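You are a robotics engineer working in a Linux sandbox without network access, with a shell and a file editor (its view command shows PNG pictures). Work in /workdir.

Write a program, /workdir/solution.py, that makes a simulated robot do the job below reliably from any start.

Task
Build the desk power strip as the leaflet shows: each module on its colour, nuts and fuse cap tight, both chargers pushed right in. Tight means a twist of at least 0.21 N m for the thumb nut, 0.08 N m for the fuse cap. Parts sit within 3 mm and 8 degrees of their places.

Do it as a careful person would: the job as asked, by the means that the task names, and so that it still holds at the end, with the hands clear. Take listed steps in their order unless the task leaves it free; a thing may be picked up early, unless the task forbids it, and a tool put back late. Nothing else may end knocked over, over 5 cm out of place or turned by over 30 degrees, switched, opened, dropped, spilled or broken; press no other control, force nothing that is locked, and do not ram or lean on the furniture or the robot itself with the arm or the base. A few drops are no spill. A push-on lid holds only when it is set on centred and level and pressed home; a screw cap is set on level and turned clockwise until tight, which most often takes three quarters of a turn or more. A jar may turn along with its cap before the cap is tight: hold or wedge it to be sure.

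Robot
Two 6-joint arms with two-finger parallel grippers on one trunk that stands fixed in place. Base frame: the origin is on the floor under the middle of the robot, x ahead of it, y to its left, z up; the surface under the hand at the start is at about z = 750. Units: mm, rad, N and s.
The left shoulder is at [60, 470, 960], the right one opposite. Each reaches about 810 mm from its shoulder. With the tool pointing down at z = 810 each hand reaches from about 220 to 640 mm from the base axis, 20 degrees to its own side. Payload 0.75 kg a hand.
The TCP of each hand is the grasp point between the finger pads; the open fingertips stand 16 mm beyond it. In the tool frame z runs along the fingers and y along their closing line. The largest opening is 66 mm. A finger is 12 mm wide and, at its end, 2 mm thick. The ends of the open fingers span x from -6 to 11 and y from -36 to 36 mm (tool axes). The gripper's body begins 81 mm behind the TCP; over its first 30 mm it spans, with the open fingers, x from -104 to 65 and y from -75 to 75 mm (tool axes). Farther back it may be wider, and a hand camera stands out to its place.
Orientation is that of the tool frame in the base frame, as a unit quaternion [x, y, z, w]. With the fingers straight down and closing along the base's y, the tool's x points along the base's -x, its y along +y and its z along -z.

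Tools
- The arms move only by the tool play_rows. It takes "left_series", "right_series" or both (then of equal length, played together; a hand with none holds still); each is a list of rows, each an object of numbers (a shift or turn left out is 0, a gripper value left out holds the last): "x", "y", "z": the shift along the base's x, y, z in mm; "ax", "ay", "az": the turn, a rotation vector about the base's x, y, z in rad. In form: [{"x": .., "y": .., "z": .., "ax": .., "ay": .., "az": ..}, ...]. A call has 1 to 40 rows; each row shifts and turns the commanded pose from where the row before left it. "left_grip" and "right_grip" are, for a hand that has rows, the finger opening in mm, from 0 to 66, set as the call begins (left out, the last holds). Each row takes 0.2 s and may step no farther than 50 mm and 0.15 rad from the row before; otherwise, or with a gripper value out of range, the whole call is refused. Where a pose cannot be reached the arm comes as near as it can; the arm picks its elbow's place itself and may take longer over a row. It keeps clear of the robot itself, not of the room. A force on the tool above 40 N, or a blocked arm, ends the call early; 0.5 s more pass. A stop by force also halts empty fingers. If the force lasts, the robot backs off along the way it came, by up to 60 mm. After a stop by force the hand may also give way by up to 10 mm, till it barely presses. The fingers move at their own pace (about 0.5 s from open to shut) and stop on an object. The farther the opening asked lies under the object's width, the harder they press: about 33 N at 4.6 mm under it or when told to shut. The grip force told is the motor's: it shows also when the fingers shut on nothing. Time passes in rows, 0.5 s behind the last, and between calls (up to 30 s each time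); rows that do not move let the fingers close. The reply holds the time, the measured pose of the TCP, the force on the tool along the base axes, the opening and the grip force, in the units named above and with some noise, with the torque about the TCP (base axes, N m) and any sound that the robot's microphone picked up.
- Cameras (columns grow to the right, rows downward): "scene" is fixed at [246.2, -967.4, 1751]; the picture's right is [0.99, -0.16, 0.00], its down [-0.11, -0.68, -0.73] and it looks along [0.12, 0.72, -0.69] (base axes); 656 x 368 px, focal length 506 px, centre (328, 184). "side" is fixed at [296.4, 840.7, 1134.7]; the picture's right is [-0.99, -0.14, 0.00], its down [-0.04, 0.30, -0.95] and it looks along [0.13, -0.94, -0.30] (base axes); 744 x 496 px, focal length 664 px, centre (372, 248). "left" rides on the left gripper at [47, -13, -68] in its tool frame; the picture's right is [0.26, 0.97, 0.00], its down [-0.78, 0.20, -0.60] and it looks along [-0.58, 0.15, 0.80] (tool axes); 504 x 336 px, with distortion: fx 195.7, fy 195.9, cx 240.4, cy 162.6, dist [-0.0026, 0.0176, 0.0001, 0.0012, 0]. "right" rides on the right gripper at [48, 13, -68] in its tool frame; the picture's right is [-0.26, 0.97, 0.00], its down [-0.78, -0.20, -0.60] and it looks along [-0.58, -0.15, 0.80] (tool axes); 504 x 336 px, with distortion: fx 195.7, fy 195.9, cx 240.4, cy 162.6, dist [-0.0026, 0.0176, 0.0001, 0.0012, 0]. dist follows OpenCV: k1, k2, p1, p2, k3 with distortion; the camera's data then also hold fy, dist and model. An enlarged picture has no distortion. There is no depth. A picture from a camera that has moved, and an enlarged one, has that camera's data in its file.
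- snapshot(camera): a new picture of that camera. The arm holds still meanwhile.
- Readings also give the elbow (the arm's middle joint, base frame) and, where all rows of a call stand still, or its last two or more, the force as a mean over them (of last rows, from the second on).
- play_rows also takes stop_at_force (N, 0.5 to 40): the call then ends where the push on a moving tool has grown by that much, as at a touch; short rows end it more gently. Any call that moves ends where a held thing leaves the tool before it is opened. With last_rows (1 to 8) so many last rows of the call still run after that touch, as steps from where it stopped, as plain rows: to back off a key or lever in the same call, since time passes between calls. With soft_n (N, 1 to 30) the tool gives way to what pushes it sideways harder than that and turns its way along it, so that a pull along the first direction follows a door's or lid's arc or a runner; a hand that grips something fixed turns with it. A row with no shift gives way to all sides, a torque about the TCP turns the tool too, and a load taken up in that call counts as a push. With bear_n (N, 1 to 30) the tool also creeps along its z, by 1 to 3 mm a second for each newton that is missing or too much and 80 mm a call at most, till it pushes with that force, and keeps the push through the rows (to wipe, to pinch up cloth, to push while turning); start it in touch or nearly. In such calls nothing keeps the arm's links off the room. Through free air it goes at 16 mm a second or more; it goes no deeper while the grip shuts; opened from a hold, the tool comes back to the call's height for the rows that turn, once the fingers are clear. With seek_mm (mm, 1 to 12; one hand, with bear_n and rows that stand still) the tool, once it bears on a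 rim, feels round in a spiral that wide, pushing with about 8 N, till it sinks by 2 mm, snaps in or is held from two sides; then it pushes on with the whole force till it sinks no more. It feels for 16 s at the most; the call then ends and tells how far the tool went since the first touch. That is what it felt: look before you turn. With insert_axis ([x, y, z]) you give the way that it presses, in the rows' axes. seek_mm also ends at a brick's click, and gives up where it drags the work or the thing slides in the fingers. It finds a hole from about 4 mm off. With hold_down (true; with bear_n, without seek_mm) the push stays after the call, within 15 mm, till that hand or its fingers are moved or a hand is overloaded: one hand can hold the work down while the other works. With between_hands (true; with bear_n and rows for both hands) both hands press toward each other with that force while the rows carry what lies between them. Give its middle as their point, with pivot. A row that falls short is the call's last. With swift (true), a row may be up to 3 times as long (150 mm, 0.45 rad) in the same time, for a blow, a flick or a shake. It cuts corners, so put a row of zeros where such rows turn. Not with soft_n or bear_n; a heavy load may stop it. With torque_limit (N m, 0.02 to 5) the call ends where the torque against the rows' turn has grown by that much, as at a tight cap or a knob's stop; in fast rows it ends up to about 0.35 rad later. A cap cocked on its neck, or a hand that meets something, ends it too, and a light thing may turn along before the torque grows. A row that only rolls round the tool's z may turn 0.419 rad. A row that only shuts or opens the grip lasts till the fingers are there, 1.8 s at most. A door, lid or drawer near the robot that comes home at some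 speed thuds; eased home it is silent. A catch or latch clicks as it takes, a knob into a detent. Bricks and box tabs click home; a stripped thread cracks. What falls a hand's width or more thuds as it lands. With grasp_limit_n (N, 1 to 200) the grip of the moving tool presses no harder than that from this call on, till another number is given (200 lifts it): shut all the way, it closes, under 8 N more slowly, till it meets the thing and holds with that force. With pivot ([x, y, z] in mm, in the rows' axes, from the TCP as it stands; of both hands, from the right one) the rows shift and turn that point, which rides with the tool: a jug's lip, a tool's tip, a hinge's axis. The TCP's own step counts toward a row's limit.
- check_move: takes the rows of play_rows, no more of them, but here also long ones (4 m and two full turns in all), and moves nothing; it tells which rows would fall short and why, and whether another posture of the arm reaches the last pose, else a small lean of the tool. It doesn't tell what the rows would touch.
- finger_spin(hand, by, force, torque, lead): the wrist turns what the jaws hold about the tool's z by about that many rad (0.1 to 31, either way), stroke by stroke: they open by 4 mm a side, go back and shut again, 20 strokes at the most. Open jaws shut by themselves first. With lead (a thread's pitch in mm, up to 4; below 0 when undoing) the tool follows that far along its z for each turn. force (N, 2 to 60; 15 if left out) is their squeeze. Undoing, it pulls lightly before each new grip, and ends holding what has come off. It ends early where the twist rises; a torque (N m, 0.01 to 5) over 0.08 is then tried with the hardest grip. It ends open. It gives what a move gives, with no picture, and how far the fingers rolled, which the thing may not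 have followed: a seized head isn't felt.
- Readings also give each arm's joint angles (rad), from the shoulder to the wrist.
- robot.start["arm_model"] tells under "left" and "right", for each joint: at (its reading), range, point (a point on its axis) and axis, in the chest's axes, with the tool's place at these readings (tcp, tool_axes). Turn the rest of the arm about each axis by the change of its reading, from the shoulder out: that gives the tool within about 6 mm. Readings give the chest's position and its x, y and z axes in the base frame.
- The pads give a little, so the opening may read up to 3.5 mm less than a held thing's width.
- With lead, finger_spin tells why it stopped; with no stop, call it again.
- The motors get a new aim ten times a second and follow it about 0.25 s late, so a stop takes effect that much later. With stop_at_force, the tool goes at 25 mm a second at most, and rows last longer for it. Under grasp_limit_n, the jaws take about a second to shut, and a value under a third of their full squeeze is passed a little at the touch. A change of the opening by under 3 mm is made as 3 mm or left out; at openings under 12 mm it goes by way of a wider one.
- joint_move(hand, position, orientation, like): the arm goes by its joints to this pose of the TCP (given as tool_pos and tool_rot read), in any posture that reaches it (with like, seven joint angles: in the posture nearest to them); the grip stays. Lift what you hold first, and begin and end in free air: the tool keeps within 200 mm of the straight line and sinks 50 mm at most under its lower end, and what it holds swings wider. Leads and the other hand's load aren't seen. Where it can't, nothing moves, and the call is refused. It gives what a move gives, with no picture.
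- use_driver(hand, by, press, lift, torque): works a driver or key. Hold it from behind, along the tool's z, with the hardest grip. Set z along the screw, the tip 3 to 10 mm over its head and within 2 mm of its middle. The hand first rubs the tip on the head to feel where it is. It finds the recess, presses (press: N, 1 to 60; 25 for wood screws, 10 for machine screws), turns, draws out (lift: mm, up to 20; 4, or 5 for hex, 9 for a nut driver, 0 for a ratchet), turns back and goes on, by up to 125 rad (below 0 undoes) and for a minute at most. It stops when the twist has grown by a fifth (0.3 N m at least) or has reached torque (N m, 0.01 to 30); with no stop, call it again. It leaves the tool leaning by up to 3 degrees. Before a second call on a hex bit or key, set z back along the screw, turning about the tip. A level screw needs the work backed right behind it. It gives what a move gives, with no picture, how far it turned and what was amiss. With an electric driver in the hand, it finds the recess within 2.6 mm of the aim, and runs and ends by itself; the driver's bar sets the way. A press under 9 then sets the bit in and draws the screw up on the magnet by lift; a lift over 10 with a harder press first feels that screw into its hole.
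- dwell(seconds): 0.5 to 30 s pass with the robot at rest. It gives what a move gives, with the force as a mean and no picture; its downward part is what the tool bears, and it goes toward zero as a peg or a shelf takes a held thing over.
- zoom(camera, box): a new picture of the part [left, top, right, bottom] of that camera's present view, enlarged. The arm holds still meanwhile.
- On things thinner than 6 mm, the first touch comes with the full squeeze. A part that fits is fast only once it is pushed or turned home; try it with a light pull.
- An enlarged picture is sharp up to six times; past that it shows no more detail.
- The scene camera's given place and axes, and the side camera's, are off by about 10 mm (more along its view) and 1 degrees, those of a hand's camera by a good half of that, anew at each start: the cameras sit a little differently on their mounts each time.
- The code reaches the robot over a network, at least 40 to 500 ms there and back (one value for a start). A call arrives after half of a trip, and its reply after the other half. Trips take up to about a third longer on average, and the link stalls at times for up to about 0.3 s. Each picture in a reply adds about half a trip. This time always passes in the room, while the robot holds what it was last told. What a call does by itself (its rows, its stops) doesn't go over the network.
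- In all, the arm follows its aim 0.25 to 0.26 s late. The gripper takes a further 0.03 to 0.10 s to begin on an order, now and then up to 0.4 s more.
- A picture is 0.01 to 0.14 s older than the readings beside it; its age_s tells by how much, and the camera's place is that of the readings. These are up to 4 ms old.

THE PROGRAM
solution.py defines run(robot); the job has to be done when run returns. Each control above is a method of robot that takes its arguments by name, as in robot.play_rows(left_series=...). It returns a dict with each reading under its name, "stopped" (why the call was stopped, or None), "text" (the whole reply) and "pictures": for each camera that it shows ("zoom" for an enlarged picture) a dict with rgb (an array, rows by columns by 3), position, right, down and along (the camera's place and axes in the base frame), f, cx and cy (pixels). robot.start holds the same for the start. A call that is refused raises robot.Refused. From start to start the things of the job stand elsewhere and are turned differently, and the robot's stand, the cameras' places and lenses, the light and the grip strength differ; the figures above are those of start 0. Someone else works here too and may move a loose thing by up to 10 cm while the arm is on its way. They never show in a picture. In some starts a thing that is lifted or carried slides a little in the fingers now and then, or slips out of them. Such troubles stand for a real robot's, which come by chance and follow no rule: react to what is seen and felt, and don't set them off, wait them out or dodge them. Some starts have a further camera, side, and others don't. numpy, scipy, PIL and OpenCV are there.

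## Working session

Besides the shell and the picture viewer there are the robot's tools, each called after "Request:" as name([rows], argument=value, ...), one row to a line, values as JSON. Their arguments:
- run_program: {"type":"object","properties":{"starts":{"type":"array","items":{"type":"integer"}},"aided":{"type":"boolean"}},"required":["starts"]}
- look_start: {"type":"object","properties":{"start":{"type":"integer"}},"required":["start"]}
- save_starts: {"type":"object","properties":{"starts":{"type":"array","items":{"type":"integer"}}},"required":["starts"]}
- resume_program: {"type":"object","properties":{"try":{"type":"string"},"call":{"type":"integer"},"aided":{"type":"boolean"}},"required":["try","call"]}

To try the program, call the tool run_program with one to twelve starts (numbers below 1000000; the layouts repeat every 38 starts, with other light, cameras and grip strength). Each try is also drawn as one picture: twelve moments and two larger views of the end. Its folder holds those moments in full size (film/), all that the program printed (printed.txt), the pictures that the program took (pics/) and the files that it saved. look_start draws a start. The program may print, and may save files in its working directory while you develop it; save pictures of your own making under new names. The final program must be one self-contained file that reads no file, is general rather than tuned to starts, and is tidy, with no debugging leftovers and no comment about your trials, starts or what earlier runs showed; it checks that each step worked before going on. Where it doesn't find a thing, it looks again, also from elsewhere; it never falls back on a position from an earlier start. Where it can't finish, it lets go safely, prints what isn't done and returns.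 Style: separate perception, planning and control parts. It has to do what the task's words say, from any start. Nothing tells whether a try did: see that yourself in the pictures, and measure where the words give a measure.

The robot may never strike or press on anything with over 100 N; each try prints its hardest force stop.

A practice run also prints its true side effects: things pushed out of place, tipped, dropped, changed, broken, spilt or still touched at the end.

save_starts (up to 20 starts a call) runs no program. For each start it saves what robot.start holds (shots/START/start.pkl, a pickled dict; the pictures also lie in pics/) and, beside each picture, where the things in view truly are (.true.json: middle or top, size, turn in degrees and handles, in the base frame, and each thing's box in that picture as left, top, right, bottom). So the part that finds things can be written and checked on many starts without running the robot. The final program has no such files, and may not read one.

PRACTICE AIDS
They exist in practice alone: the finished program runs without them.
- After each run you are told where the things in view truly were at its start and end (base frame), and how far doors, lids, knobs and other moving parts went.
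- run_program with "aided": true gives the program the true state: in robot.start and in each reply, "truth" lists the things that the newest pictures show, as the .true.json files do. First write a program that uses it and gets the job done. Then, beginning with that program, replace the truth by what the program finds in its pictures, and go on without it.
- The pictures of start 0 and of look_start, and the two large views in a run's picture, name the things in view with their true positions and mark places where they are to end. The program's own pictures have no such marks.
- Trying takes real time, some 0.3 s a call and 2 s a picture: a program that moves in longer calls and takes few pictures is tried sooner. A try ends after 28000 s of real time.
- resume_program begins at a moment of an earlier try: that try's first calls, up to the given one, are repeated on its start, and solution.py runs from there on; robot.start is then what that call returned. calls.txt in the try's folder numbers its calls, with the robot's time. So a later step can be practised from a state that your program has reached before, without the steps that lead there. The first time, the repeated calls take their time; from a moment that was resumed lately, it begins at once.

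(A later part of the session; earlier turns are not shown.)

```bash
cd /workdir; cat src/e_vision.py src/f_rig.py
```

```text
# ======================================================================================
# Perception: pictures, and poses fitted to the edges in them.
# ======================================================================================

class View:
    """A picture, the camera's pose, and the bodies of the robot that stand in the way."""

    def __init__(self, picture, camera):
        self.camera = camera
        self.rgb = picture["rgb"]
        self.size = np.array(self.rgb.shape[1::-1])
        axes = np.c_[picture["right"], picture["down"], picture["along"]]
        self.read = pose(picture["position"], Rotation.from_matrix(axes).as_matrix())
        self.pose = self.read
        self.focal = np.array([picture["f"], picture.get("fy", picture["f"])])
        self.centre = np.array([picture["cx"], picture["cy"]]) - 0.5
        self.dist = picture.get("dist")
        self.joints, self.openings = {}, {}
        self.robot = []

    @property
    def eye(self):
        return self.pose[:3, 3]

    def smooth(self):
        return cv2.GaussianBlur(self.rgb.astype(np.float32), (0, 0), 0.7)

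    def field(self, blur):
        """Where edges are and which way they run: the gradient's doubled angle, blurred."""
        gx, gy = cv2.Sobel(self.smooth, -1, 1, 0) / 8, cv2.Sobel(self.smooth, -1, 0, 1) / 8
        xx, yy, xy = (gx * gx).sum(2), (gy * gy).sum(2), (gx * gy).sum(2)
        return cv2.GaussianBlur(np.dstack([xx - yy, 2 * xy]) / (xx + yy + 25)[..., None], (0, 0), blur)

    def move(self, by):
        """Moves the camera, with the fingers before it."""
        self.pose = by @ self.pose
        self.robot[:2] = [(shape, by @ T) for shape, T in self.robot[:2]]

    def project(self, points):
        """Pixels of points; what lies behind the camera lands far outside the picture."""
        local = (points - self.eye) @ self.pose[:3, :3]
        depth = local[..., 2:]
        flat = np.where(depth > 5, np.clip(local[..., :2] / np.maximum(depth, 5), -9, 9), 9)
        if self.dist is not None:
            k1, k2, p1, p2, k3 = self.dist
            x, y = flat[..., :1], flat[..., 1:]
            r2 = np.minimum(x * x + y * y, 4)
            skew = np.concatenate([2 * p1 * x * y + p2 * (r2 + 2 * x * x),
                                   p1 * (r2 + 2 * y * y) + 2 * p2 * x * y], -1)
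            flat = flat * (1 + r2 * (k1 + r2 * (k2 + r2 * k3))) + skew
        return flat * self.focal + self.centre

    def inside(self, pixels, border=2):
        return ((pixels >= border) & (pixels <= self.size - 1 - border)).all(-1)

    def look_up(self, image, pixels):
        """The image's values at the pixels, zero outside of it."""
        index = np.clip(np.rint(pixels).astype(int), 0, self.size - 1)
        values = image[index[..., 1], index[..., 0]]
        return values * self.inside(pixels, 0).reshape(values.shape[:pixels.ndim - 1] + (1,) * (image.ndim - 2))

    def scale(self, point):
        """Pixels a millimetre at this point."""
        return self.focal[0] / max(20.0, (point - self.eye) @ self.pose[:3, 2])

    def shows(self, points, others=(), margin=1.5):
        """Which points are in the picture, with neither the robot nor the other bodies before them."""
        shown = self.inside(self.project(points))
        for bodies, grow in ((self.robot, margin), (others, -0.1)):
            for shape, T in bodies:
                if shown.any():
                    back = inverse(T)
                    shown[shown] = ~shape.hides(apply(back, points[shown]), apply(back, self.eye), grow)
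        return shown


def visible_edges(view, shape, T, others=(), margin=1.5, most=400):
    """Places, tangents and weights of the shape's edge points that the view shows."""
    eye = apply(inverse(T), view.eye)
    points, tangents, weights = shape.edges(eye)
    kept = np.flatnonzero((weights > 0) & view.inside(view.project(apply(T, points))))
    kept = kept[::1 + len(kept) // (2 * most)]
    kept = kept[~shape.hides(points[kept], eye, -0.15)]
    kept = kept[view.shows(apply(T, points[kept]), others, margin)]
    return apply(T, points[kept]), tangents[kept] @ T[:3, :3].T, weights[kept]


class Match:
    """For each visible edge point of a shape, the nearest edges in the picture, across it."""

    def __init__(self, view, shape, T, reach, others=(), margin=1.5):
        """reach is how far to search, in pixels."""
        self.view = view
        self.points, tangents, self.weights = visible_edges(view, shape, T, others, margin)
        self.count = len(self.points)
        self.across = unit(cross(self.points - view.eye, tangents))
        if self.count:
            self._measure(tangents, reach)

    def _measure(self, tangents, reach):
        view = self.view
        pixels = view.project(self.points)
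        along = unit(view.project(self.points + 0.1 * tangents) - pixels)
        normal = np.c_[-along[:, 1], along[:, 0]]
        gain = ((view.project(self.points + 0.1 * self.across) - pixels) * normal).sum(1) / 0.1
        self.across *= np.sign(gain)[:, None]
        self.gain = np.maximum(np.abs(gain), 1e-3)
        step = 0.5 if reach < 8 else 1.0
        offsets = np.arange(-reach - 2 * step, reach + 2.1 * step, step)
        profile = 0
        for slide in (-1.5, 0, 1.5):
            at = ((pixels + slide * along)[:, None] + offsets[:, None] * normal[:, None]).astype(np.float32)
            profile += cv2.remap(view.smooth, at[..., 0], at[..., 1], cv2.INTER_LINEAR,
                                 borderMode=cv2.BORDER_REPLICATE) / 3
        slope = np.linalg.norm(profile[:, 2:] - profile[:, :-2], axis=2) / (2 * step)
        before, here, after = slope[:, :-2], slope[:, 1:-1], slope[:, 2:]
        peaks = np.where((here >= before) & (here > after), here, 0)
        best = np.argsort(-peaks, axis=1)[:, :4]
        shift = 0.5 * step * (before - after) / np.minimum(before - 2 * here + after, -1e-6)
        self.offsets = np.take_along_axis(offsets[2:-2] + np.clip(shift, -step, step), best, 1)
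        self.strengths = np.clip((np.take_along_axis(peaks, best, 1) - 1.5) / 8, 0, 1) ** 0.5

    def rates(self, centre):
        """Pixels that each point moves across its edge as the shape shifts and turns about centre."""
        return np.c_[self.across, cross(self.points - centre, self.across)] * self.gain[:, None]

    def weigh(self, moved, width):
        """The offsets left to the likeliest edges once the points have moved, and the trust in them."""
        left = self.offsets - moved[:, None]
        trust = self.strengths / (1 + (left / (width + 0.12 * self.gain[:, None])) ** 2) ** 2
        rows, best = np.arange(self.count), trust.argmax(1)
        return left[rows, best], trust[rows, best]

    def precision(self):
        """Each point's weight as a measurement; the points of one picture err together."""
        return self.weights / (0.35 ** 2 + (0.12 * self.gain) ** 2) * min(1.0, 40 / self.weights.sum())


def solve(terms, information, offset, widths):
    """The step of the unknowns that best fits the matches, given their prior.

    A term is a match and how far its points move with each unknown. Returns the step, its
    information, and the share of the edges that then lie on edges in the pictures.
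    """
    step = np.zeros(len(offset))
    for width in widths:
        total, pull, found, count = information.copy(), -information @ (offset + step), 0.0, 1e-9
        for match, rates in terms:
            left, trust = match.weigh(rates @ step, width)
            weighted = rates.T * (trust * match.precision())
            total += weighted @ rates
            pull += weighted @ left
            share = min(1.0, 60 / match.weights.sum())
            found += share * match.weights @ match.weigh(rates @ step, 1.2)[1]
            count += share * match.weights.sum()
        step += np.linalg.solve(total, pull)
    return step, total, found / count


Fit = collections.namedtuple("Fit", "pose support spread count")
JITTER = 1.2e-3


def fit_pose(shape, T, views, sigma, reach, others=(), centre=None, axes=None, margin=1.5, start=None):
    """Fits a shape's pose to the views.

    The prior is T with the standard deviations sigma (shift, turn; in the given axes) about
    centre, a point of the shape. The search begins at start and reaches so many millimetres.
    The result's spread is the covariance of that shift and turn in the base's axes.
    """
    pivot = pose(shape.centre if centre is None else centre)
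    prior = T @ pivot
    now = prior if start is None else start @ pivot
    frame = np.kron(np.eye(2), np.eye(3) if axes is None else axes)
    information = np.diag(np.r_[np.zeros(6), np.full(2 * len(views), JITTER ** -2)])
    information[:6, :6] = frame @ np.diag(np.array(sigma, float) ** -2) @ frame.T
    for share in (1.0, 0.6, 0.3, 0.0):
        terms, widest = [], 0
        for k, view in enumerate(views):
            pixels = min(24.0, 2.5 + share * reach * view.scale(now[:3, 3]))
            match = Match(view, shape, now @ inverse(pivot), pixels, others, margin)
            if match.count > 3:
                rates = np.zeros((match.count, len(information)))
                rates[:, :6] = match.rates(now[:3, 3])
                rates[:, 6 + 2 * k:8 + 2 * k] = match.rates(view.eye)[:, 3:] @ view.pose[:3, :2]
                terms.append((match, rates))
                widest = max(widest, pixels)
        offset = np.r_[difference(now, prior), np.zeros(2 * len(views))]
        step, total, support = solve(terms, information, offset, np.geomspace(max(widest, 1), 0.9 + share, 6))
        now = nudged(now, step[:6])
    count = sum(match.count for match, _ in terms)
    return Fit(now @ inverse(pivot), support, np.linalg.inv(total)[:6, :6], count)


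def edge_directions(view, points, tangents, weights):
    """What the view's field holds where these edge points lie on edges, weighted to a sum of one."""
    along = unit(view.project(points + 0.5 * tangents) - view.project(points))
    doubled = np.c_[along[:, 1] ** 2 - along[:, 0] ** 2, -2 * along[:, 0] * along[:, 1]]
    return doubled * weights[:, None] / weights.sum()


def promising(shape, starts, shifts, views, step, others=(), count=3):
    """Of the start poses, each shifted in all these ways, the few whose edges fit the views best."""
    scores = np.zeros((len(starts), len(shifts)))
    for view in views:
        blur = 0.45 * step * view.scale(apply(starts[0], shape.centre))
        field = view.field(max(1.0, 1.4 ** round(math.log(blur, 1.4))))
        for k, T in enumerate(starts):
            points, tangents, weights = visible_edges(view, shape, T, others, most=max(70, int(shape.radius)))
            if len(points) > 8:
                found = view.look_up(field, view.project(points + shifts[:, None]))
                scores[k] += (found * edge_directions(view, points, tangents, weights)).sum((1, 2))
    best = []
    for _ in range(count):
        k, n = np.unravel_index(scores.argmax(), scores.shape)
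        best.append(shifted(starts[k], shifts[n]))
        alike = [norm(difference(T, starts[k])[3:]) * shape.radius < 3 * step for T in starts]
        scores[np.ix_(alike, np.linalg.norm(shifts - shifts[n], axis=1) < 1.6 * step)] = -np.inf
    return best


def steps_within(spread, step):
    count = int(spread / step)
    return np.arange(-count, count + 1) * step


def track(shape, T, views, sigma, spread, sweep, others=(), centre=None, axes=np.eye(3)):
    """Fits a shape that may have slid in the plane of the first two axes.

    It may have gone by spread along them and turned by sweep about the third. A fit that lies
    away from T has to be clearly the better one.
    """
    centre = shape.centre if centre is None else centre
    point, step = apply(T, centre), max(1.5, spread / 7)
    angles = steps_within(sweep, max(sweep / 4, 1.5 * step / shape.radius))
    starts = [pose(point) @ turn(angle * axes[:, 2]) @ pose(-point) @ T for angle in angles]
    shifts = np.array(list(itertools.product(steps_within(spread, step), repeat=2))) @ axes[:, :2].T
    fits = [fit_pose(shape, start, views, sigma, 1.5 * step, others, centre, axes)
            for start in [T] + promising(shape, starts, shifts, views, step, others, 2)]
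    return fits[int(np.argmax([fit.support for fit in fits] + np.array([0.03, 0, 0])))]


# ======================================================================================
# Perception: what the readings of the arms and the cameras are off by.
# ======================================================================================

def tool_reading(reply, side):
    return pose(reply[side + "_tool_pos"], Rotation.from_quat(reply[side + "_tool_rot"]).as_matrix())


class Rig:
    """The errors of each arm's joint zeros and camera mount, and of the fixed cameras' poses."""

    BLOCKS = {"left": slice(0, 12), "right": slice(12, 24), "scene": slice(24, 30), "side": slice(30, 36)}
    ARM_SIGMA = np.r_[np.array([0.5, 0.5, 0.5, 2.0, 2.0, 3.5]) * DEG, 5, 5, 5, np.full(3, 0.5 * DEG)]
    FIXED_SIGMA = np.r_[15, 15, 25, np.full(3, 1.2 * DEG)]
    SIGMA = np.r_[ARM_SIGMA, ARM_SIGMA, FIXED_SIGMA, FIXED_SIGMA]
    PLANAR = np.eye(6)[:, [0, 1, 5]]

    def __init__(self, start):
        self.errors = np.zeros(len(self.SIGMA))
        self.mounts = {side: inverse(tool_reading(start, side)) @ View(start["pictures"][side], side).read
                       for side in SIDES}

    def zeros(self, side):
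        return self.errors[self.BLOCKS[side]][:6]

    def mount(self, side):
        """The hand camera's true pose in the tool's frame."""
        return self.mounts[side] @ nudged(np.eye(4), self.errors[self.BLOCKS[side]][6:])

    def view(self, picture, camera, readings):
        view = View(picture, camera)
        for side in SIDES:
            tool = view.read @ inverse(self.mounts[side]) if side == camera else tool_reading(readings, side)
            view.joints[side] = joints_for(side, tool)
            view.openings[side] = readings[side + "_opening"]
        self.place(view)
        return view

    def tool(self, view, side):
        """Where a hand was when the picture was taken."""
        return forward(side, view.joints[side] + self.zeros(side))

    def place(self, view):
        """Gives a view its true pose and the robot's bodies, as far as they are known by now."""
        if view.camera in SIDES:
            view.pose = self.tool(view, view.camera) @ self.mount(view.camera)
        else:
            view.pose = view.read @ nudged(np.eye(4), self.errors[self.BLOCKS[view.camera]])
        view.robot = [TRUNK, *FEET.values()]
        for side in SIDES:
            bodies = arm_bodies(side, view.joints[side] + self.zeros(side), view.openings[side])
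            view.robot = bodies[:2] + view.robot if side == view.camera else view.robot + bodies

    def _rates(self, view):
        """How the camera shifts and turns about its eye with each of the errors."""
        rates = np.zeros((6, len(self.errors)))
        block = np.kron(np.eye(2), view.pose[:3, :3])
        if view.camera in SIDES:
            q = view.joints[view.camera] + self.zeros(view.camera)
            block = np.c_[jacobian(view.camera, q, view.eye), block]
        rates[:, self.BLOCKS[view.camera]] = block
        return rates

    def agree_with(self, locks, board):
        """Sets the errors so that the views, each locked onto the kit by itself, agree on the board."""
        size = len(self.errors)
        prior = np.diag(np.r_[self.SIGMA, 100, 100, 0.3] ** -2.0)
        for width in (100, 30, 10, 5, 3, 3):
            total, pull = prior.copy(), -prior @ np.r_[self.errors, 0, 0, 0]
            for view, in_kit in locks:
                self.place(view)
                left = difference(board @ in_kit, view.pose)
                carried = np.eye(6)
                carried[:3, 5] = cross(EZ, view.eye - board[:3, 3])
                rates = np.c_[self._rates(view), -carried @ self.PLANAR]
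                reach = norm(view.eye - board[:3, 3]) / 300
                weights = np.repeat([1.5 * reach ** 2, 0.005 * reach], 3) ** -2.0
                weights /= 1 + weights @ left ** 2 / width ** 2
                total += rates.T * weights @ rates
                pull += rates.T * weights @ left
            step = np.linalg.solve(total, pull)
            self.errors += step[:size]
            board = nudged(board, self.PLANAR @ step[size:])
        return board

    def adjust(self, views, parts, reach):
        """Fits the errors, and the places of parts that lie flat, to all edges in the views."""
        size = len(self.errors)
        sigma = np.r_[self.SIGMA, np.tile([20, 20, 0.05], len(parts)), np.full(2 * len(views), JITTER / 2)]
        terms = []
        for k, view in enumerate(views):
            self.place(view)
            for n, part in enumerate(parts):
                others = [other.body for other in parts if other is not part and other.kind != "board"]
                match = Match(view, part.shape, part.pose, reach, others, 1.0 + reach / 3)
                if match.count > 10:
                    about_eye = match.rates(view.eye)
                    rates = np.zeros((match.count, len(sigma)))
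                    rates[:, :size] = -about_eye @ self._rates(view)
                    rates[:, size + 3 * n:][:, :3] = match.rates(part.pose[:3, 3]) @ self.PLANAR
                    rates[:, size + 3 * len(parts) + 2 * k:][:, :2] = about_eye[:, 3:] @ view.pose[:3, :2]
                    terms.append((match, rates))
        offset = np.r_[self.errors, np.zeros(len(sigma) - size)]
        step, _, support = solve(terms, np.diag(sigma ** -2.0), offset, np.geomspace(reach, reach / 3, 4))
        self.errors += step[:size]
        for n, part in enumerate(parts):
            part.pose = nudged(part.pose, self.PLANAR @ step[size + 3 * n:][:3])
        for view in views:
            self.place(view)
        return support


def greenness(rgb):
    """How much each pixel looks like the board."""
    r, g, b = np.moveaxis(np.log(cv2.blur(rgb, (3, 3)).astype(np.float32) + 8), -1, 0)
    return np.clip((np.minimum(g - r, 3 * (g - b)) - 0.12) / 0.15, 0, 1)


def rough_board(views):
    """The board's pose, within a few centimetres, from where the views show green on the table."""
    cell, xs, ys = 10.0, np.arange(-200, 1100, 10.0), np.arange(-900, 900, 10.0)
    grid = np.stack(np.meshgrid(xs, ys, [BOARD_Z], indexing="ij"), -1).reshape(-1, 3)
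    votes = 0
    for view in views:
        green = view.look_up(greenness(view.rgb), view.project(grid))
        votes = votes + np.where(view.shows(grid, margin=8.0), green - 0.3, 0)
    votes = votes.reshape(len(xs), len(ys)).astype(np.float32)
    offsets = np.stack(np.meshgrid(*[np.arange(-45, 46) * cell] * 2, indexing="ij"), -1)
    found = []
    for yaw in np.arange(-120, -59, 2) * DEG:
        within = (np.abs(offsets @ about_z(yaw)[:2, :2]) < BOARD_SIZE / 2).all(-1).astype(np.float32)
        score = cv2.filter2D(votes, -1, within, borderType=cv2.BORDER_CONSTANT)
        i, j = np.unravel_index(score.argmax(), score.shape)
        found.append((score[i, j], xs[i], ys[j], yaw))
    _, x, y, yaw = max(found)
    return flat_pose(x, y, BOARD_Z, yaw)


def lock_on_kit(view, board, spread):
    """The camera's pose in the board's frame if the view shows the kit, searched for within spread."""
    kit = SHAPES["kit"]
    points, tangents, weights = visible_edges(view, kit, board, margin=6.0, most=150)
    if len(points) < 30:
        return None
    expected = edge_directions(view, points, tangents, weights)
    steps = np.linspace(-spread, spread, 19)
    turns = np.array(list(itertools.product(steps, steps, steps[::3]))) @ view.pose[:3, :3].T
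    turned = (points - view.eye) @ Rotation.from_rotvec(turns).as_matrix().transpose(0, 2, 1) + view.eye
    field = view.field(round(max(1.5, 0.1 * spread * view.focal[0])))
    scores = (view.look_up(field, view.project(turned)) * expected).sum((1, 2))

    def refined(start):
        return fit_pose(kit, start, [view], np.repeat([25, 0.06], 3), 0.05 * norm(points.mean(0) - view.eye),
                        centre=apply(inverse(start), view.eye), margin=6.0)

    fits = []
    for _ in range(3):
        best = turns[scores.argmax()]
        scores[np.linalg.norm(turns - best, axis=1) < spread / 2.5] = -np.inf
        fits.append(refined(pose(view.eye) @ turn(best) @ pose(-view.eye) @ board))
    best = max(fits, key=lambda fit: fit.support).pose
    fits += [refined(best @ pose(sign * (POCKET_XS[1] - POCKET_XS[0]) * EX)) for sign in (-1, 1)]
    fit = max(fits, key=lambda fit: fit.support)
    return inverse(fit.pose) @ view.pose if fit.support > 0.45 and fit.count > 80 else None
```

```bash
cd /workdir; cat src/g_find.py src/h_world.py src/i_plan.py
```

```text
# ======================================================================================
# Perception: finding the loose parts by their colours and their edges.
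# ======================================================================================

def ramp(values, none, full):
    return np.clip((values - none) / (full - none), 0, 1)


def likeness(colour, rgb, board_light):
    """How much these pixel values look like a colour, from 0 to 1."""
    r, g, b = np.moveaxis(np.log(rgb + 8), -1, 0)
    light = rgb.mean(-1) / board_light
    grey = ramp(np.abs(r - g), 0.3, 0.17) * ramp(np.abs(b - g), 0.4, 0.25)
    return {"yellow": ramp(g - b, 0.45, 0.75) * ramp(r - g, -0.15, 0) * ramp(r - g, 0.8, 0.55),
            "red": ramp(r - g, 0.5, 0.8),
            "green": ramp(g - r, 0.4, 0.6) * ramp(g - b, 0.22, 0.42),
            "blue": ramp(b - g, 0.2, 0.4),
            "white": grey * ramp(light, 0.9, 1.5),
            "black": grey * ramp(light, 1.1, 0.7)}[colour]


def colour_at(colour, view, points):
    """How much the view shows a colour at each of these points."""
    sample = view.rgb[::4, ::4]
    board = sample[greenness(sample) > 0.7]
    light = np.median(board.mean(1)) if len(board) > 200 else 65.0
    return likeness(colour, view.look_up(view.smooth, view.project(points)), light)


def colour_match(kind, T, views, others):
    """How much a part at this pose has its kind's colour in the views."""
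    shape, shares = SHAPES[kind], []
    for view in views:
        eye = apply(inverse(T), view.eye)
        facing = (unit(eye - shape.skin) * shape.normals).sum(1) > 0.3
        points = (shape.skin - shape.normals)[facing][::3]
        points = apply(T, points[~shape.hides(points, eye, -1.5)])
        shares += list(colour_at(COLOURS[kind], view, points[view.shows(points, others)]))
    return np.mean(shares) if shares else 0.0


def ground_at(board, point):
    """The height of the board or the table under a point."""
    return BOARD_Z if (np.abs(apply(inverse(board), point)[:2]) < BOARD_SIZE / 2).all() else TABLE_Z


def top_at(point, bodies, board):
    """The height of what is uppermost under a point."""
    ground = ground_at(board, point)
    plumb = np.array([(point[0], point[1], ground + z) for z in range(0, 100, 2)])
    hidden = np.zeros(len(plumb), bool)
    for shape, T in bodies:
        hidden |= shape.hides(apply(inverse(T), plumb), apply(inverse(T), plumb[-1] + 100 * EZ), 0.0)
    return ground + 2.0 * hidden.sum()


def resting(kind, rotation, point, ground):
    """The pose of a part that lies on the ground, turned so, with its middle over the point."""
    shape = SHAPES[kind]
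    lowest = ((shape.skin - shape.centre) @ rotation[2]).min()
    return pose((point[0], point[1], ground - lowest), rotation) @ pose(-shape.centre)


def trued(kind, T):
    """The same pose, a round part being spun about its axis till its y lies level."""
    if kind not in ROUND or math.sin(tilt_of(T)) < 0.02:
        return T
    return T @ turn(EZ * math.atan2(T[2, 1], T[2, 0]))


def laid_flat(kind, T, board):
    """The pose in which a part near T lies flat on the ground or in its stand, or None if it doesn't."""
    T = trued(kind, T)
    middle = apply(T, SHAPES[kind].centre)
    axis = np.abs(T[2, :3]).argmax()
    up = T[:3, axis] * np.sign(T[2, axis])
    sunk = IN_STAND.get(kind, 0.0) if T[2, 2] > 0.9 else 0.0
    flat = resting(kind, turn_onto(up, EZ) @ T[:3, :3], middle, ground_at(board, middle) + sunk)
    off = difference(flat @ pose(SHAPES[kind].centre), T @ pose(SHAPES[kind].centre))
    return flat if abs(off[2]) < 2.5 and norm(off[3:]) * SHAPES[kind].radius < 2.0 else None


def likely_rotations(kind, usual):
    """The ways in which a part may be turned: as it mostly lies, or else in any way."""
    if not usual:
        count = 70 if kind in ROUND else 160
        rotations = list(Rotation.random(count, random_state=1).as_matrix())
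    else:
        rotations = []
    for rest in USUAL_RESTS[kind] if usual else RESTS[kind]:
        upright = abs(rest[2, 2]) > 0.9
        yaws = [0] if upright and kind in ROUND else range(0, 180 if upright else 360, 15)
        rotations += [about_z(yaw * DEG) @ rest for yaw in yaws]
    return rotations


def best_views(views, point, others, count):
    """The hands' views that show the surroundings of a point best."""
    ball = point + 14 * np.vstack([np.eye(3), -np.eye(3)[:2]])
    views = [view for view in views if view.camera in SIDES]
    worth = [view.shows(ball, others).mean() ** 2 * min(view.scale(point), 1.5) for view in views]
    return [views[k] for k in np.argsort(worth)[::-1][:count] if worth[k] > 0.05]


def credit(kind, fit, views, others):
    """How well the views bear out a part at a fitted pose, from 0 to 1."""
    colour = ramp(colour_match(kind, fit.pose, views, others), 0.05, 0.35) if kind in COLOURS else 1.0
    return fit.support * colour * ramp(fit.count, 15, 60)


Sighting = collections.namedtuple("Sighting", "score kind pose")


def identify(kind, point, views, board, others, usual):
    """The best pose for a part of this kind near a point."""
    shape = SHAPES[kind]
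    others = others + [(SHAPES["board"], board)]
    views = best_views(views, point, others, 6)
    if not views:
        return Sighting(0.0, kind, None)
    ground = ground_at(board, point)
    starts = [resting(kind, rotation, point, ground) for rotation in likely_rotations(kind, usual)]
    shifts = np.array([(x, y, z) for x in steps_within(16, 4) for y in steps_within(16, 4)
                       for z in ((0,) if usual else (0, 6))])
    starts = promising(shape, starts, shifts, views[:3], 4.0, others, 3 if usual else 12)
    if not usual:
        middle, tips = pose(shape.centre), np.random.default_rng(0).normal(0, 0.2, (12, 3))
        starts += [T @ middle @ turn(tip) @ inverse(middle) for T in starts for tip in tips]
        starts = promising(shape, starts, np.array(list(itertools.product((-3, 0, 3), repeat=3))), views, 3.0, others, 6)
    if kind in IN_STAND:
        stands = [board @ pose((x, y, IN_STAND[kind])) for x, y in STANDS[kind]]
        starts += [T for T in stands if norm(T[:2, 3] - point[:2]) < 30]
    fit = max((fit_pose(shape, T, views, (6, 6, 5, 0.2, 0.2, 0.2), 6, others) for T in starts),
              key=lambda fit: fit.support)
    fit = fit_pose(shape, fit.pose, views, (6, 6, 5, 0.2, 0.2, 0.2), 3, others)
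    return Sighting(credit(kind, fit, views, others), kind, fit.pose)


def likely_spots(colours, views, board, others):
    """For each colour, the places where the views show it together with edges, the likeliest first."""
    xs, ys = np.arange(-620, 621, 5.0), np.arange(-190, 301, 5.0)
    on_board = np.stack(np.meshgrid(xs, ys, [18.0], indexing="ij"), -1).reshape(-1, 3)
    grid, free = apply(board, on_board), np.ones(len(on_board), bool)
    for shape, T in others:
        free &= (np.abs(apply(inverse(T), grid - 10 * EZ) - shape.centre) > shape.half + 3).any(1)
    others = others + [(LEAFLET, board @ pose(-45 * EY))]
    seen, busy, tinted = np.zeros(len(grid)), np.zeros(len(grid)), np.zeros((len(colours), len(grid)))
    for view in views:
        shown = view.shows(grid, others, 4.0) & free
        points = grid[shown]
        seen[shown] += 1
        busy[shown] += view.look_up(cv2.blur(np.linalg.norm(view.field(1.0), axis=2), (5, 5)), view.project(points))
        for row, colour in zip(tinted, colours):
            row[shown] += colour_at(colour, view, points)

    def spread(values, width):
        return cv2.GaussianBlur((values / (seen + 0.5)).reshape(len(xs), len(ys)), (0, 0), width).ravel()

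    near_board = 1 / (1 + (np.maximum(np.abs(on_board[:, :2]) - BOARD_SIZE / 2, 0) ** 2).sum(1) / 60 ** 2)
    spots = {}
    for row, colour in zip(tinted, colours):
        standing_out = np.maximum(spread(row, 1.5) - (0.5 if colour == "white" else 1.0) * spread(row, 7.0), 0)
        worth = standing_out * spread(busy, 2.0) ** (2 if colour == "white" else 1) * near_board
        spots[colour] = []
        while len(spots[colour]) < 7 and worth.max() > 0.005:
            spots[colour].append(grid[worth.argmax()])
            worth[np.linalg.norm(grid - spots[colour][-1], axis=1) < 30] = 0
    return spots


def overlaps(body, others):
    shape, T = body
    core = apply(T, shape.centre + 0.6 * (shape.skin - shape.centre))
    return any(other.gap(apply(inverse(place), core), 1.0) < 0 for other, place in others)


def find_parts(kinds, views, board, others):
    """Sightings of as many of these parts as the views show; others are the bodies known on the board."""
    wanted, others, found = list(kinds), list(others), []
    for usual, least in ((True, 0.65), (True, 0.56), (False, 0.53)):
        tints = {**COLOURS, "fuse": "white"}
        colours = [tints[kind] for kind in wanted]
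        spots = likely_spots(sorted(set(colours)), views, board, others) if wanted else {}
        sightings = [identify(kind, spot, views, board, others, usual) for kind in sorted(set(wanted))
                     for spot in spots[tints[kind]][:colours.count(tints[kind]) + 1 + usual]]
        for sighting in sorted(sightings, key=lambda sighting: -sighting.score):
            body = (SHAPES[sighting.kind], sighting.pose)
            if sighting.score > least and sighting.kind in wanted and not overlaps(body, others):
                wanted.remove(sighting.kind)
                others.append(body)
                found.append(sighting)
    return found


def pocket_places(views, housing):
    """For each kind of module, where along the housing the pockets of its colour lie."""
    kinds = [kind for kind, xs in POCKETS.items() for _ in xs]
    patch = np.array([(x, y, POCKET_FLOOR + 0.3) for x in (-7, 0, 7) for y in (-7, 0, 7)])
    match = 0.1 * np.eye(len(kinds))
    for k, x in enumerate(POCKET_XS):
        points = apply(housing, patch + x * EX)
        shown = [(view, points[view.shows(points, [(SHAPES["housing"], housing)])]) for view in views]
        for n, kind in enumerate(kinds):
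            match[n, k] += np.concatenate([[0]] + [colour_at(COLOURS[kind], *pair) for pair in shown]).mean()
    places = collections.defaultdict(list)
    for n, k in zip(*linear_sum_assignment(match, maximize=True)):
        places[kinds[n]].append(POCKET_XS[k])
    return dict(places)


def hollowness(view, T, others):
    """How much darker than its rim the middle of the cap's lower end looks, or None if that is out of sight."""
    angles = np.arange(24) * math.pi / 12
    ring = np.c_[np.cos(angles), np.sin(angles), 0 * angles]
    levels = []
    for points in (np.vstack([2 * ring, 5 * ring]), 10 * ring):
        points = apply(T, points - 0.3 * EZ)
        shown = view.shows(points, others)
        if shown.mean() < 0.6 or unit(view.eye - T[:3, 3]) @ T[:3, 2] > -0.3:
            return None
        levels.append(np.median(view.look_up(view.smooth, view.project(points[shown])).mean(1)) + 4)
    return 1 - levels[0] / levels[1]


def cap_right_way(T, views, others):
    """The cap's pose with its lower end where the views show the hollow, or None if they can't tell."""
    middle = pose(SHAPES["cap"].centre)
    both = [T, T @ middle @ turn(EY * math.pi) @ inverse(middle)]
    seen = [[value for view in views if (value := hollowness(view, end, others)) is not None] for end in both]
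    depths = [np.mean(values) if values else 0.25 for values in seen]
    return both[int(np.argmax(depths))] if abs(depths[0] - depths[1]) > 0.08 else None


# ======================================================================================
# Planning: the things in the room, and free ways between them.
# ======================================================================================

class Part:
    """A thing of the kit: where it was last seen, whether that is sure, and its seat once it is fitted."""

    def __init__(self, kind, T=None):
        self.kind, self.shape = kind, SHAPES[kind]
        self.pose, self.sure, self.seat, self.tight = T, False, None, False

    @property
    def body(self):
        return self.shape, self.pose

    @property
    def middle(self):
        return apply(self.pose, self.shape.centre)


def slab(*corners):
    """The solid between two heights, each given as (z, least x, most x, least y, most y)."""
    shape = Shape(grain=4000.0)
    shape.solid([(x, y, z) for z, *ends in corners for x in ends[:2] for y in ends[2:]])
    return shape


# In the board's frame: the table, the room left to the leaflet and to what stands beside it,
# and the room in which the loose parts lie.
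TABLE = slab((-100, -1500, 1500, -190, 900), (-6, -1500, 1500, -190, 900))
LEAFLET = slab((-6, -300, 200, 215, 900), (270, -300, 200, 345, 900))
BACKDROP = slab((-6, -1500, 1500, 315, 900), (400, -1500, 1500, 315, 900))
UNEXPLORED = slab((-6, -560, 560, -190, 300), (75, -560, 560, -190, 300))


def clearance(bodies, obstacles, enough=20.0):
    """How near the bodies come to the obstacles, up to enough. Coarse bodies count as thicker."""
    least = enough
    for obstacle, place in obstacles:
        back = inverse(place)
        for shape, T in bodies:
            within, thicker = back @ T, max(0.0, 0.5 * shape.grain - 4.5)
            outside = np.maximum(np.abs(apply(within, shape.centre) - obstacle.centre) - obstacle.half, 0)
            if norm(outside) - shape.radius - thicker < least:
                least = obstacle.gap(apply(within, shape.skin), least + thicker) - thicker
    return least


def between(a, b, step=10.0, angle=0.06):
    """Poses on the straight way from a (left out) to b."""
    way = difference(b, a)
    count = max(1, math.ceil(norm(way[:3]) / step), math.ceil(norm(way[3:]) / angle))
    return [nudged(a, way * k / count) for k in range(1, count + 1)]


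def joint_line(a, b):
    """Joint angles on the way from a (left out) to b, in steps that move the gripper by little."""
    count = max(1, math.ceil(norm((b - a) * (600, 600, 400, 200, 220, 130)) / 22))
    return [a + (b - a) * k / count for k in range(1, count + 1)]


def free_way(side, start, goal, bodies_at, obstacles):
    """Joint angles from start to goal along which the arm and its load keep clear, or None."""
    ends = [(q, clearance(bodies_at(q), obstacles, 22.0)) for q in (start, goal)]
    tools = [forward(side, q) for q in (start, goal)]

    def needed(q):
        here = forward(side, q)
        away = [np.abs(difference(here, tool)) @ (1, 1, 1, 60, 60, 60) for tool in tools]
        return min(18.0, *(room - 1.5 + 0.12 * way for (_, room), way in zip(ends, away)))

    def raised(tool, lift):
        return joints_for(side, drawn_in(side, shifted(tool, lift * EZ)))

    routes = [[]] + [[raised(tool, lift) for tool in tools] for lift in (40, 90, 160)]
    chance = np.random.default_rng(0)
    for _ in range(40):
        shifts = chance.normal((-60, 0, 100), (70, 80, 50), (2, 3))
        routes.append([joints_for(side, drawn_in(side, shifted(tool, by))) for tool, by in zip(tools, shifts)])
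    for route in routes:
        corners = [start] + route + [goal]
        way = [q for a, b in zip(corners, corners[1:]) for q in joint_line(a, b)]
        if all(((q > JOINT_LOW) & (q < JOINT_HIGH)).all() for q in route) and all(
                clearance(bodies_at(q), obstacles, 20.0) >= needed(q) for q in way):
            return way
    return None


# ======================================================================================
# Planning: grasps, and the way of a part through the hands to its seat.
# ======================================================================================

# A grasp is the tool's pose in the part's frame, the part's width between the pads, and a cost if it is poor.
Grasp = collections.namedtuple("Grasp", "tool width cost", defaults=[0.0])
PAD, AXIAL_PAD, TIP_PAD = np.array([3.3, 0, 11.0]), np.array([0, 0, 11.0]), np.array([3.3, 0, 14.2])
FROM_ABOVE = (0, 10, -10, 20, -20, 30, -30, 38, -38, 46, -46, 54, -54)
FROM_SIDE = (90, -90, 75, -75, 105, -105, 120, -120)
FROM_BELOW = (180, 160, 200, 135, 225)
HOVER, OPEN = 45.0, 66.0


def grasps(point, closing, width, leans, pad=PAD, cost=0.0):
    """Grasps at a point of a part, leaned about the closing line by these angles from its top.

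    From above, the fingertips reach equally far down at every lean.
    """
    found = []
    for lean in np.radians(leans):
        approach = rot(closing * lean) @ -EZ
        rotation = np.c_[cross(closing, approach), closing, approach]
        rise = 5.4 * abs(math.sin(lean)) + 5 * (math.cos(lean) - 1) if abs(lean) < 60 * DEG else 0
        found.append(Grasp(pose(point + rise * EZ - rotation @ pad, rotation), width, cost))
    return found


GRASPS = {
    **dict.fromkeys(POCKETS, grasps(27.5 * EZ, EX, 35, FROM_ABOVE) + grasps(27.5 * EZ, EY, 38, FROM_ABOVE)
                    + grasps(10 * EZ, EX, 42, FROM_SIDE + FROM_BELOW) + grasps(10 * EZ, EY, 45, FROM_SIDE + FROM_BELOW)),
    "cover": [grasp for x in (-112, -56, 56, 112) for grasp in grasps((x, 0, 7.8), EX, 19, FROM_ABOVE[:11])],
    "nut": grasps(11 * EZ, EY, 28, FROM_ABOVE + FROM_SIDE, AXIAL_PAD) + grasps(8.5 * EZ, EY, 28, FROM_BELOW, AXIAL_PAD),
    "fuse": grasps(26 * EZ, EY, 6.3, FROM_ABOVE) + grasps(7 * EZ, EY, 6.3, FROM_SIDE[:6], TIP_PAD),
    "cap": (grasps(28 * EZ, EY, 26, FROM_ABOVE, AXIAL_PAD) + grasps(10 * EZ, EY, 26, FROM_SIDE)
            + grasps(8 * EZ, EY, 26, FROM_BELOW, AXIAL_PAD)),
    "charger": [grasp for closing, width in ((EY, 36), (EX, 26))
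                for grasp in grasps(43 * EZ, closing, width, FROM_ABOVE) + grasps(26 * EZ, closing, width, FROM_SIDE)]
    + grasps(25 * EZ, EX, 26, FROM_BELOW)
    + [grasp for z, out, sign in itertools.product((22, 34, 46), (0, 9.5), (-1, 1))
       for grasp in grasps((sign * out, 0, z), EY, 36, sign * np.array((75, 90, 105)), cost=0.3 + out / 10)]}
LEAN_COSTS = {"nut": 5.0, "fuse": 4.0, "cap": 5.0, "charger": 3.0}
LAYING_COST, PASSING_COST = 1.5, 2.5


def symmetries(kind, step=15):
    """The turns that leave a part as it was."""
    turns = [turn(EZ * angle * DEG) for angle in range(0, 360, step if kind in ROUND else 180)]
    middle = pose(SHAPES[kind].centre)
    ends = [np.eye(4), middle @ turn(EY * math.pi) @ inverse(middle)] if kind == "fuse" else [np.eye(4)]
    return np.array([end @ spin for end in ends for spin in turns])


def free_spots(board, things):
    """Free spots on the board's near side, those in its middle first."""
    spots = []
    for x, y in sorted(itertools.product(range(-240, 241, 20), range(-130, -29, 20)),
                       key=lambda spot: abs(spot[0]) + 0.8 * abs(spot[1] + 105)):
        spot = apply(board, (x, y, 10))
        if (len(spots) < 6 and all(norm(spot - other) > 55 for other in spots)
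                and all(shape.gap(apply(inverse(T), [spot]), 52) >= 52 for shape, T in things)):
            spots.append(spot)
    return spots


def laying_places(kind, board, things):
    """Poses in which a part can be laid on the board."""
    rests = [rest for rest in RESTS[kind] if kind != "cover" and (kind not in POCKETS or rest is not UPSIDE_DOWN)]
    rotations = [board[:3, :3] @ about_z(yaw * DEG) @ rest for rest in rests
                 for yaw in ([0] if kind in ROUND and abs(rest[2, 2]) > 0.9 else range(0, 360, 30))]
    return [resting(kind, rotation, spot, BOARD_Z) for spot in free_spots(board, things) for rotation in rotations]


def meeting_place(shape, giver, given, taken, spare, obstacles):
    """The cost and the pose of a part in which it can go from one hand's grasp to the other's, or None."""
    taker, back = OTHER[giver], pose(-HOVER * EZ)
    for giver_back, taker_back in ((0, 0), (0, 20), (20, 0)):
        if clearance(gripper_bodies(giver, given.tool @ pose(-giver_back * EZ), given.width + spare),
                     gripper_bodies(taker, taken.tool @ pose(-taker_back * EZ), taken.width + spare), 4.0) < 3.0:
            return None
    a, b = given.tool[:3, 2], taken.tool[:3, 2]
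    across = unit(a - b)
    down = unit(a + b) if norm(a + b) > 0.1 else unit(cross(given.tool[:3, 1], across))
    in_part = pose(shape.centre, np.c_[across, down, cross(across, down)])
    inward = -OUTWARD[giver] * EY
    level = np.c_[inward, -EZ, cross(inward, -EZ)]
    places = np.array([pose((x, 0, z), rot((slope, 0, yaw)) @ about_y(spin * DEG) @ level)
                       for x in (330, 400, 470) for z in (880, 930, 980) for spin in range(0, 360, 15)
                       for slope in (0, -0.4, 0.4) for yaw in (0, -0.4, 0.4)]) @ inverse(in_part)
    costs = (places[:, 2, 3] - 880) / 400
    for side, grasp in ((giver, given), (taker, taken)):
        costs = costs + (strain(side, places @ grasp.tool, 20) + strain(side, places @ grasp.tool @ back, 20)) / 4
    for k in np.argsort(costs)[:min(25, np.isfinite(costs).sum())]:
        arms = [arm_bodies(side, joints_for(side, places[k] @ grasp.tool), grasp.width + spare)
                for side, grasp in ((giver, given), (taker, taken))]
        if clearance(arms[0] + arms[1], obstacles) > 18 and clearance(arms[0][2:], arms[1][2:]) > 8:
            return costs[k], places[k]
    return None


# What to do next: "pick", "lay", "pass" or "seat"; by which hand (for "pass", the taker) and with
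# which grasp; the part's pose meanwhile; and how much wider than the part the jaws may open.
Step = collections.namedtuple("Step", "action side grasp pose spare")


class Route:
    """The cheapest chain of picks, layings-down and hand-overs that takes a part to one of its seats.

    The graph's nodes are places of the part and holds of a hand on it. Reach is known for all
    links at the outset; whether the hands find room is tried only along the cheapest chain.
    """

    def __init__(self, part, held, seats, layings, obstacles, spare):
        """held is the side and the grasp that hold the part now, if any."""
        self.part, self.obstacles, self.spare = part, obstacles, spare
        self.holds = [(side, grasp) for side in SIDES for grasp in GRASPS[part.kind]] + ([held] if held else [])
        self.places = np.array([part.pose] + seats + layings)
        self.turns = symmetries(part.kind)
        self.first_hold, self.ends = len(self.places), np.arange(1, 1 + len(seats))
        size = self.first_hold + len(self.holds)
        self.start = size - 1 if held else 0
        self.options = np.stack([self._hold_costs(side, grasp) for side, grasp in self.holds], 1)
        self.costs = np.full((size, size), np.inf)
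        self.costs[:self.first_hold, self.first_hold:] = self.options.min(2)
        self.costs[self.first_hold:, :self.first_hold] = self.options.min(2).T
        self.costs[self.first_hold:, self.first_hold:] = self._passing_costs()
        self.costs[self.ends] = self.costs[:, 0] = self.costs[:, self.start] = np.inf
        self.steps = {}

    def _hold_costs(self, side, grasp):
        """The cost of this hold at each place, for each of the part's symmetries."""
        tools = self.places[:, None] @ self.turns @ grasp.tool
        lean = np.arccos(np.clip(-tools[..., 2, 2], -1, 1))
        weights = np.full((len(self.places), 1), 1.8)
        weights[self.ends] = LEAN_COSTS.get(self.part.kind, 1.8)
        costs = np.where(lean < 56 * DEG, 0.01 + grasp.cost + weights * lean ** 2, np.inf)
        costs[self.ends[-1] + 1:] += LAYING_COST / 2
        upright = np.isfinite(costs)
        costs[upright] += (strain(side, tools[upright]) + strain(side, pose(HOVER * EZ) @ tools[upright])) / 2
        return costs

    def _passing_costs(self):
        approaches = np.array([grasp.tool[:3, 2] for _, grasp in self.holds])
        turned = approaches @ symmetries(self.part.kind, 90)[:, :3, :3].transpose(0, 2, 1)
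        opposed = (approaches @ turned.transpose(0, 2, 1)).min(0) < math.cos(74 * DEG)
        left = np.array([side == "left" for side, _ in self.holds])
        return np.where(opposed & (left[:, None] != left) & (self.part.kind != "cover"), PASSING_COST, np.inf)

    def _try_hold(self, place, hold, action):
        side, grasp = self.holds[hold]
        costs = self.options[place, hold]
        for k in np.argsort(costs)[:min(8, np.isfinite(costs).sum())]:
            T = self.places[place] @ self.turns[k]
            spare = min(self.spare, 8.0) if action == "seat" else self.spare
            if all(clearance(gripper_bodies(side, shifted(T @ grasp.tool, lift * EZ), grasp.width + spare),
                             self.obstacles, 3.0) > self.spare / 10 for lift in (0, 15, 30)):
                return costs[k], Step(action, side, grasp, T, spare)
        return np.inf, None

    def _try_passing(self, first, second):
        (giver, given), (taker, grasp) = self.holds[first], self.holds[second]
        best = np.inf, None
        for T in symmetries(self.part.kind, 90):
            taken = Grasp(T @ grasp.tool, grasp.width)
            if angle_between(given.tool[:3, 2], taken.tool[:3, 2]) > 74 * DEG:
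                found = meeting_place(self.part.shape, giver, given, taken, self.spare, self.obstacles)
                if found and PASSING_COST + found[0] / 4 < best[0]:
                    best = PASSING_COST + found[0] / 4, Step("pass", taker, taken, found[1], self.spare)
        return best

    def _try(self, a, b):
        if a < self.first_hold:
            return self._try_hold(a, b - self.first_hold, "pick")
        if b < self.first_hold:
            return self._try_hold(b, a - self.first_hold, "seat" if b in self.ends else "lay")
        return self._try_passing(a - self.first_hold, b - self.first_hold)

    def plan(self):
        """The steps of the cheapest chain, or None if there is no chain."""
        for _ in range(400):
            totals, before = dijkstra(self.costs, indices=self.start, return_predecessors=True)
            chain = [self.ends[totals[self.ends].argmin()]]
            if totals[chain[0]] == np.inf:
                break
            while chain[0] != self.start:
                chain.insert(0, before[chain[0]])
            links = list(zip(chain, chain[1:]))
            untried = [link for link in links if link not in self.steps]
            if not untried:
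                return [self.steps[link] for link in links]
            link = min(untried, key=min)
            self.costs[link], self.steps[link] = self._try(*link)
        return None
```

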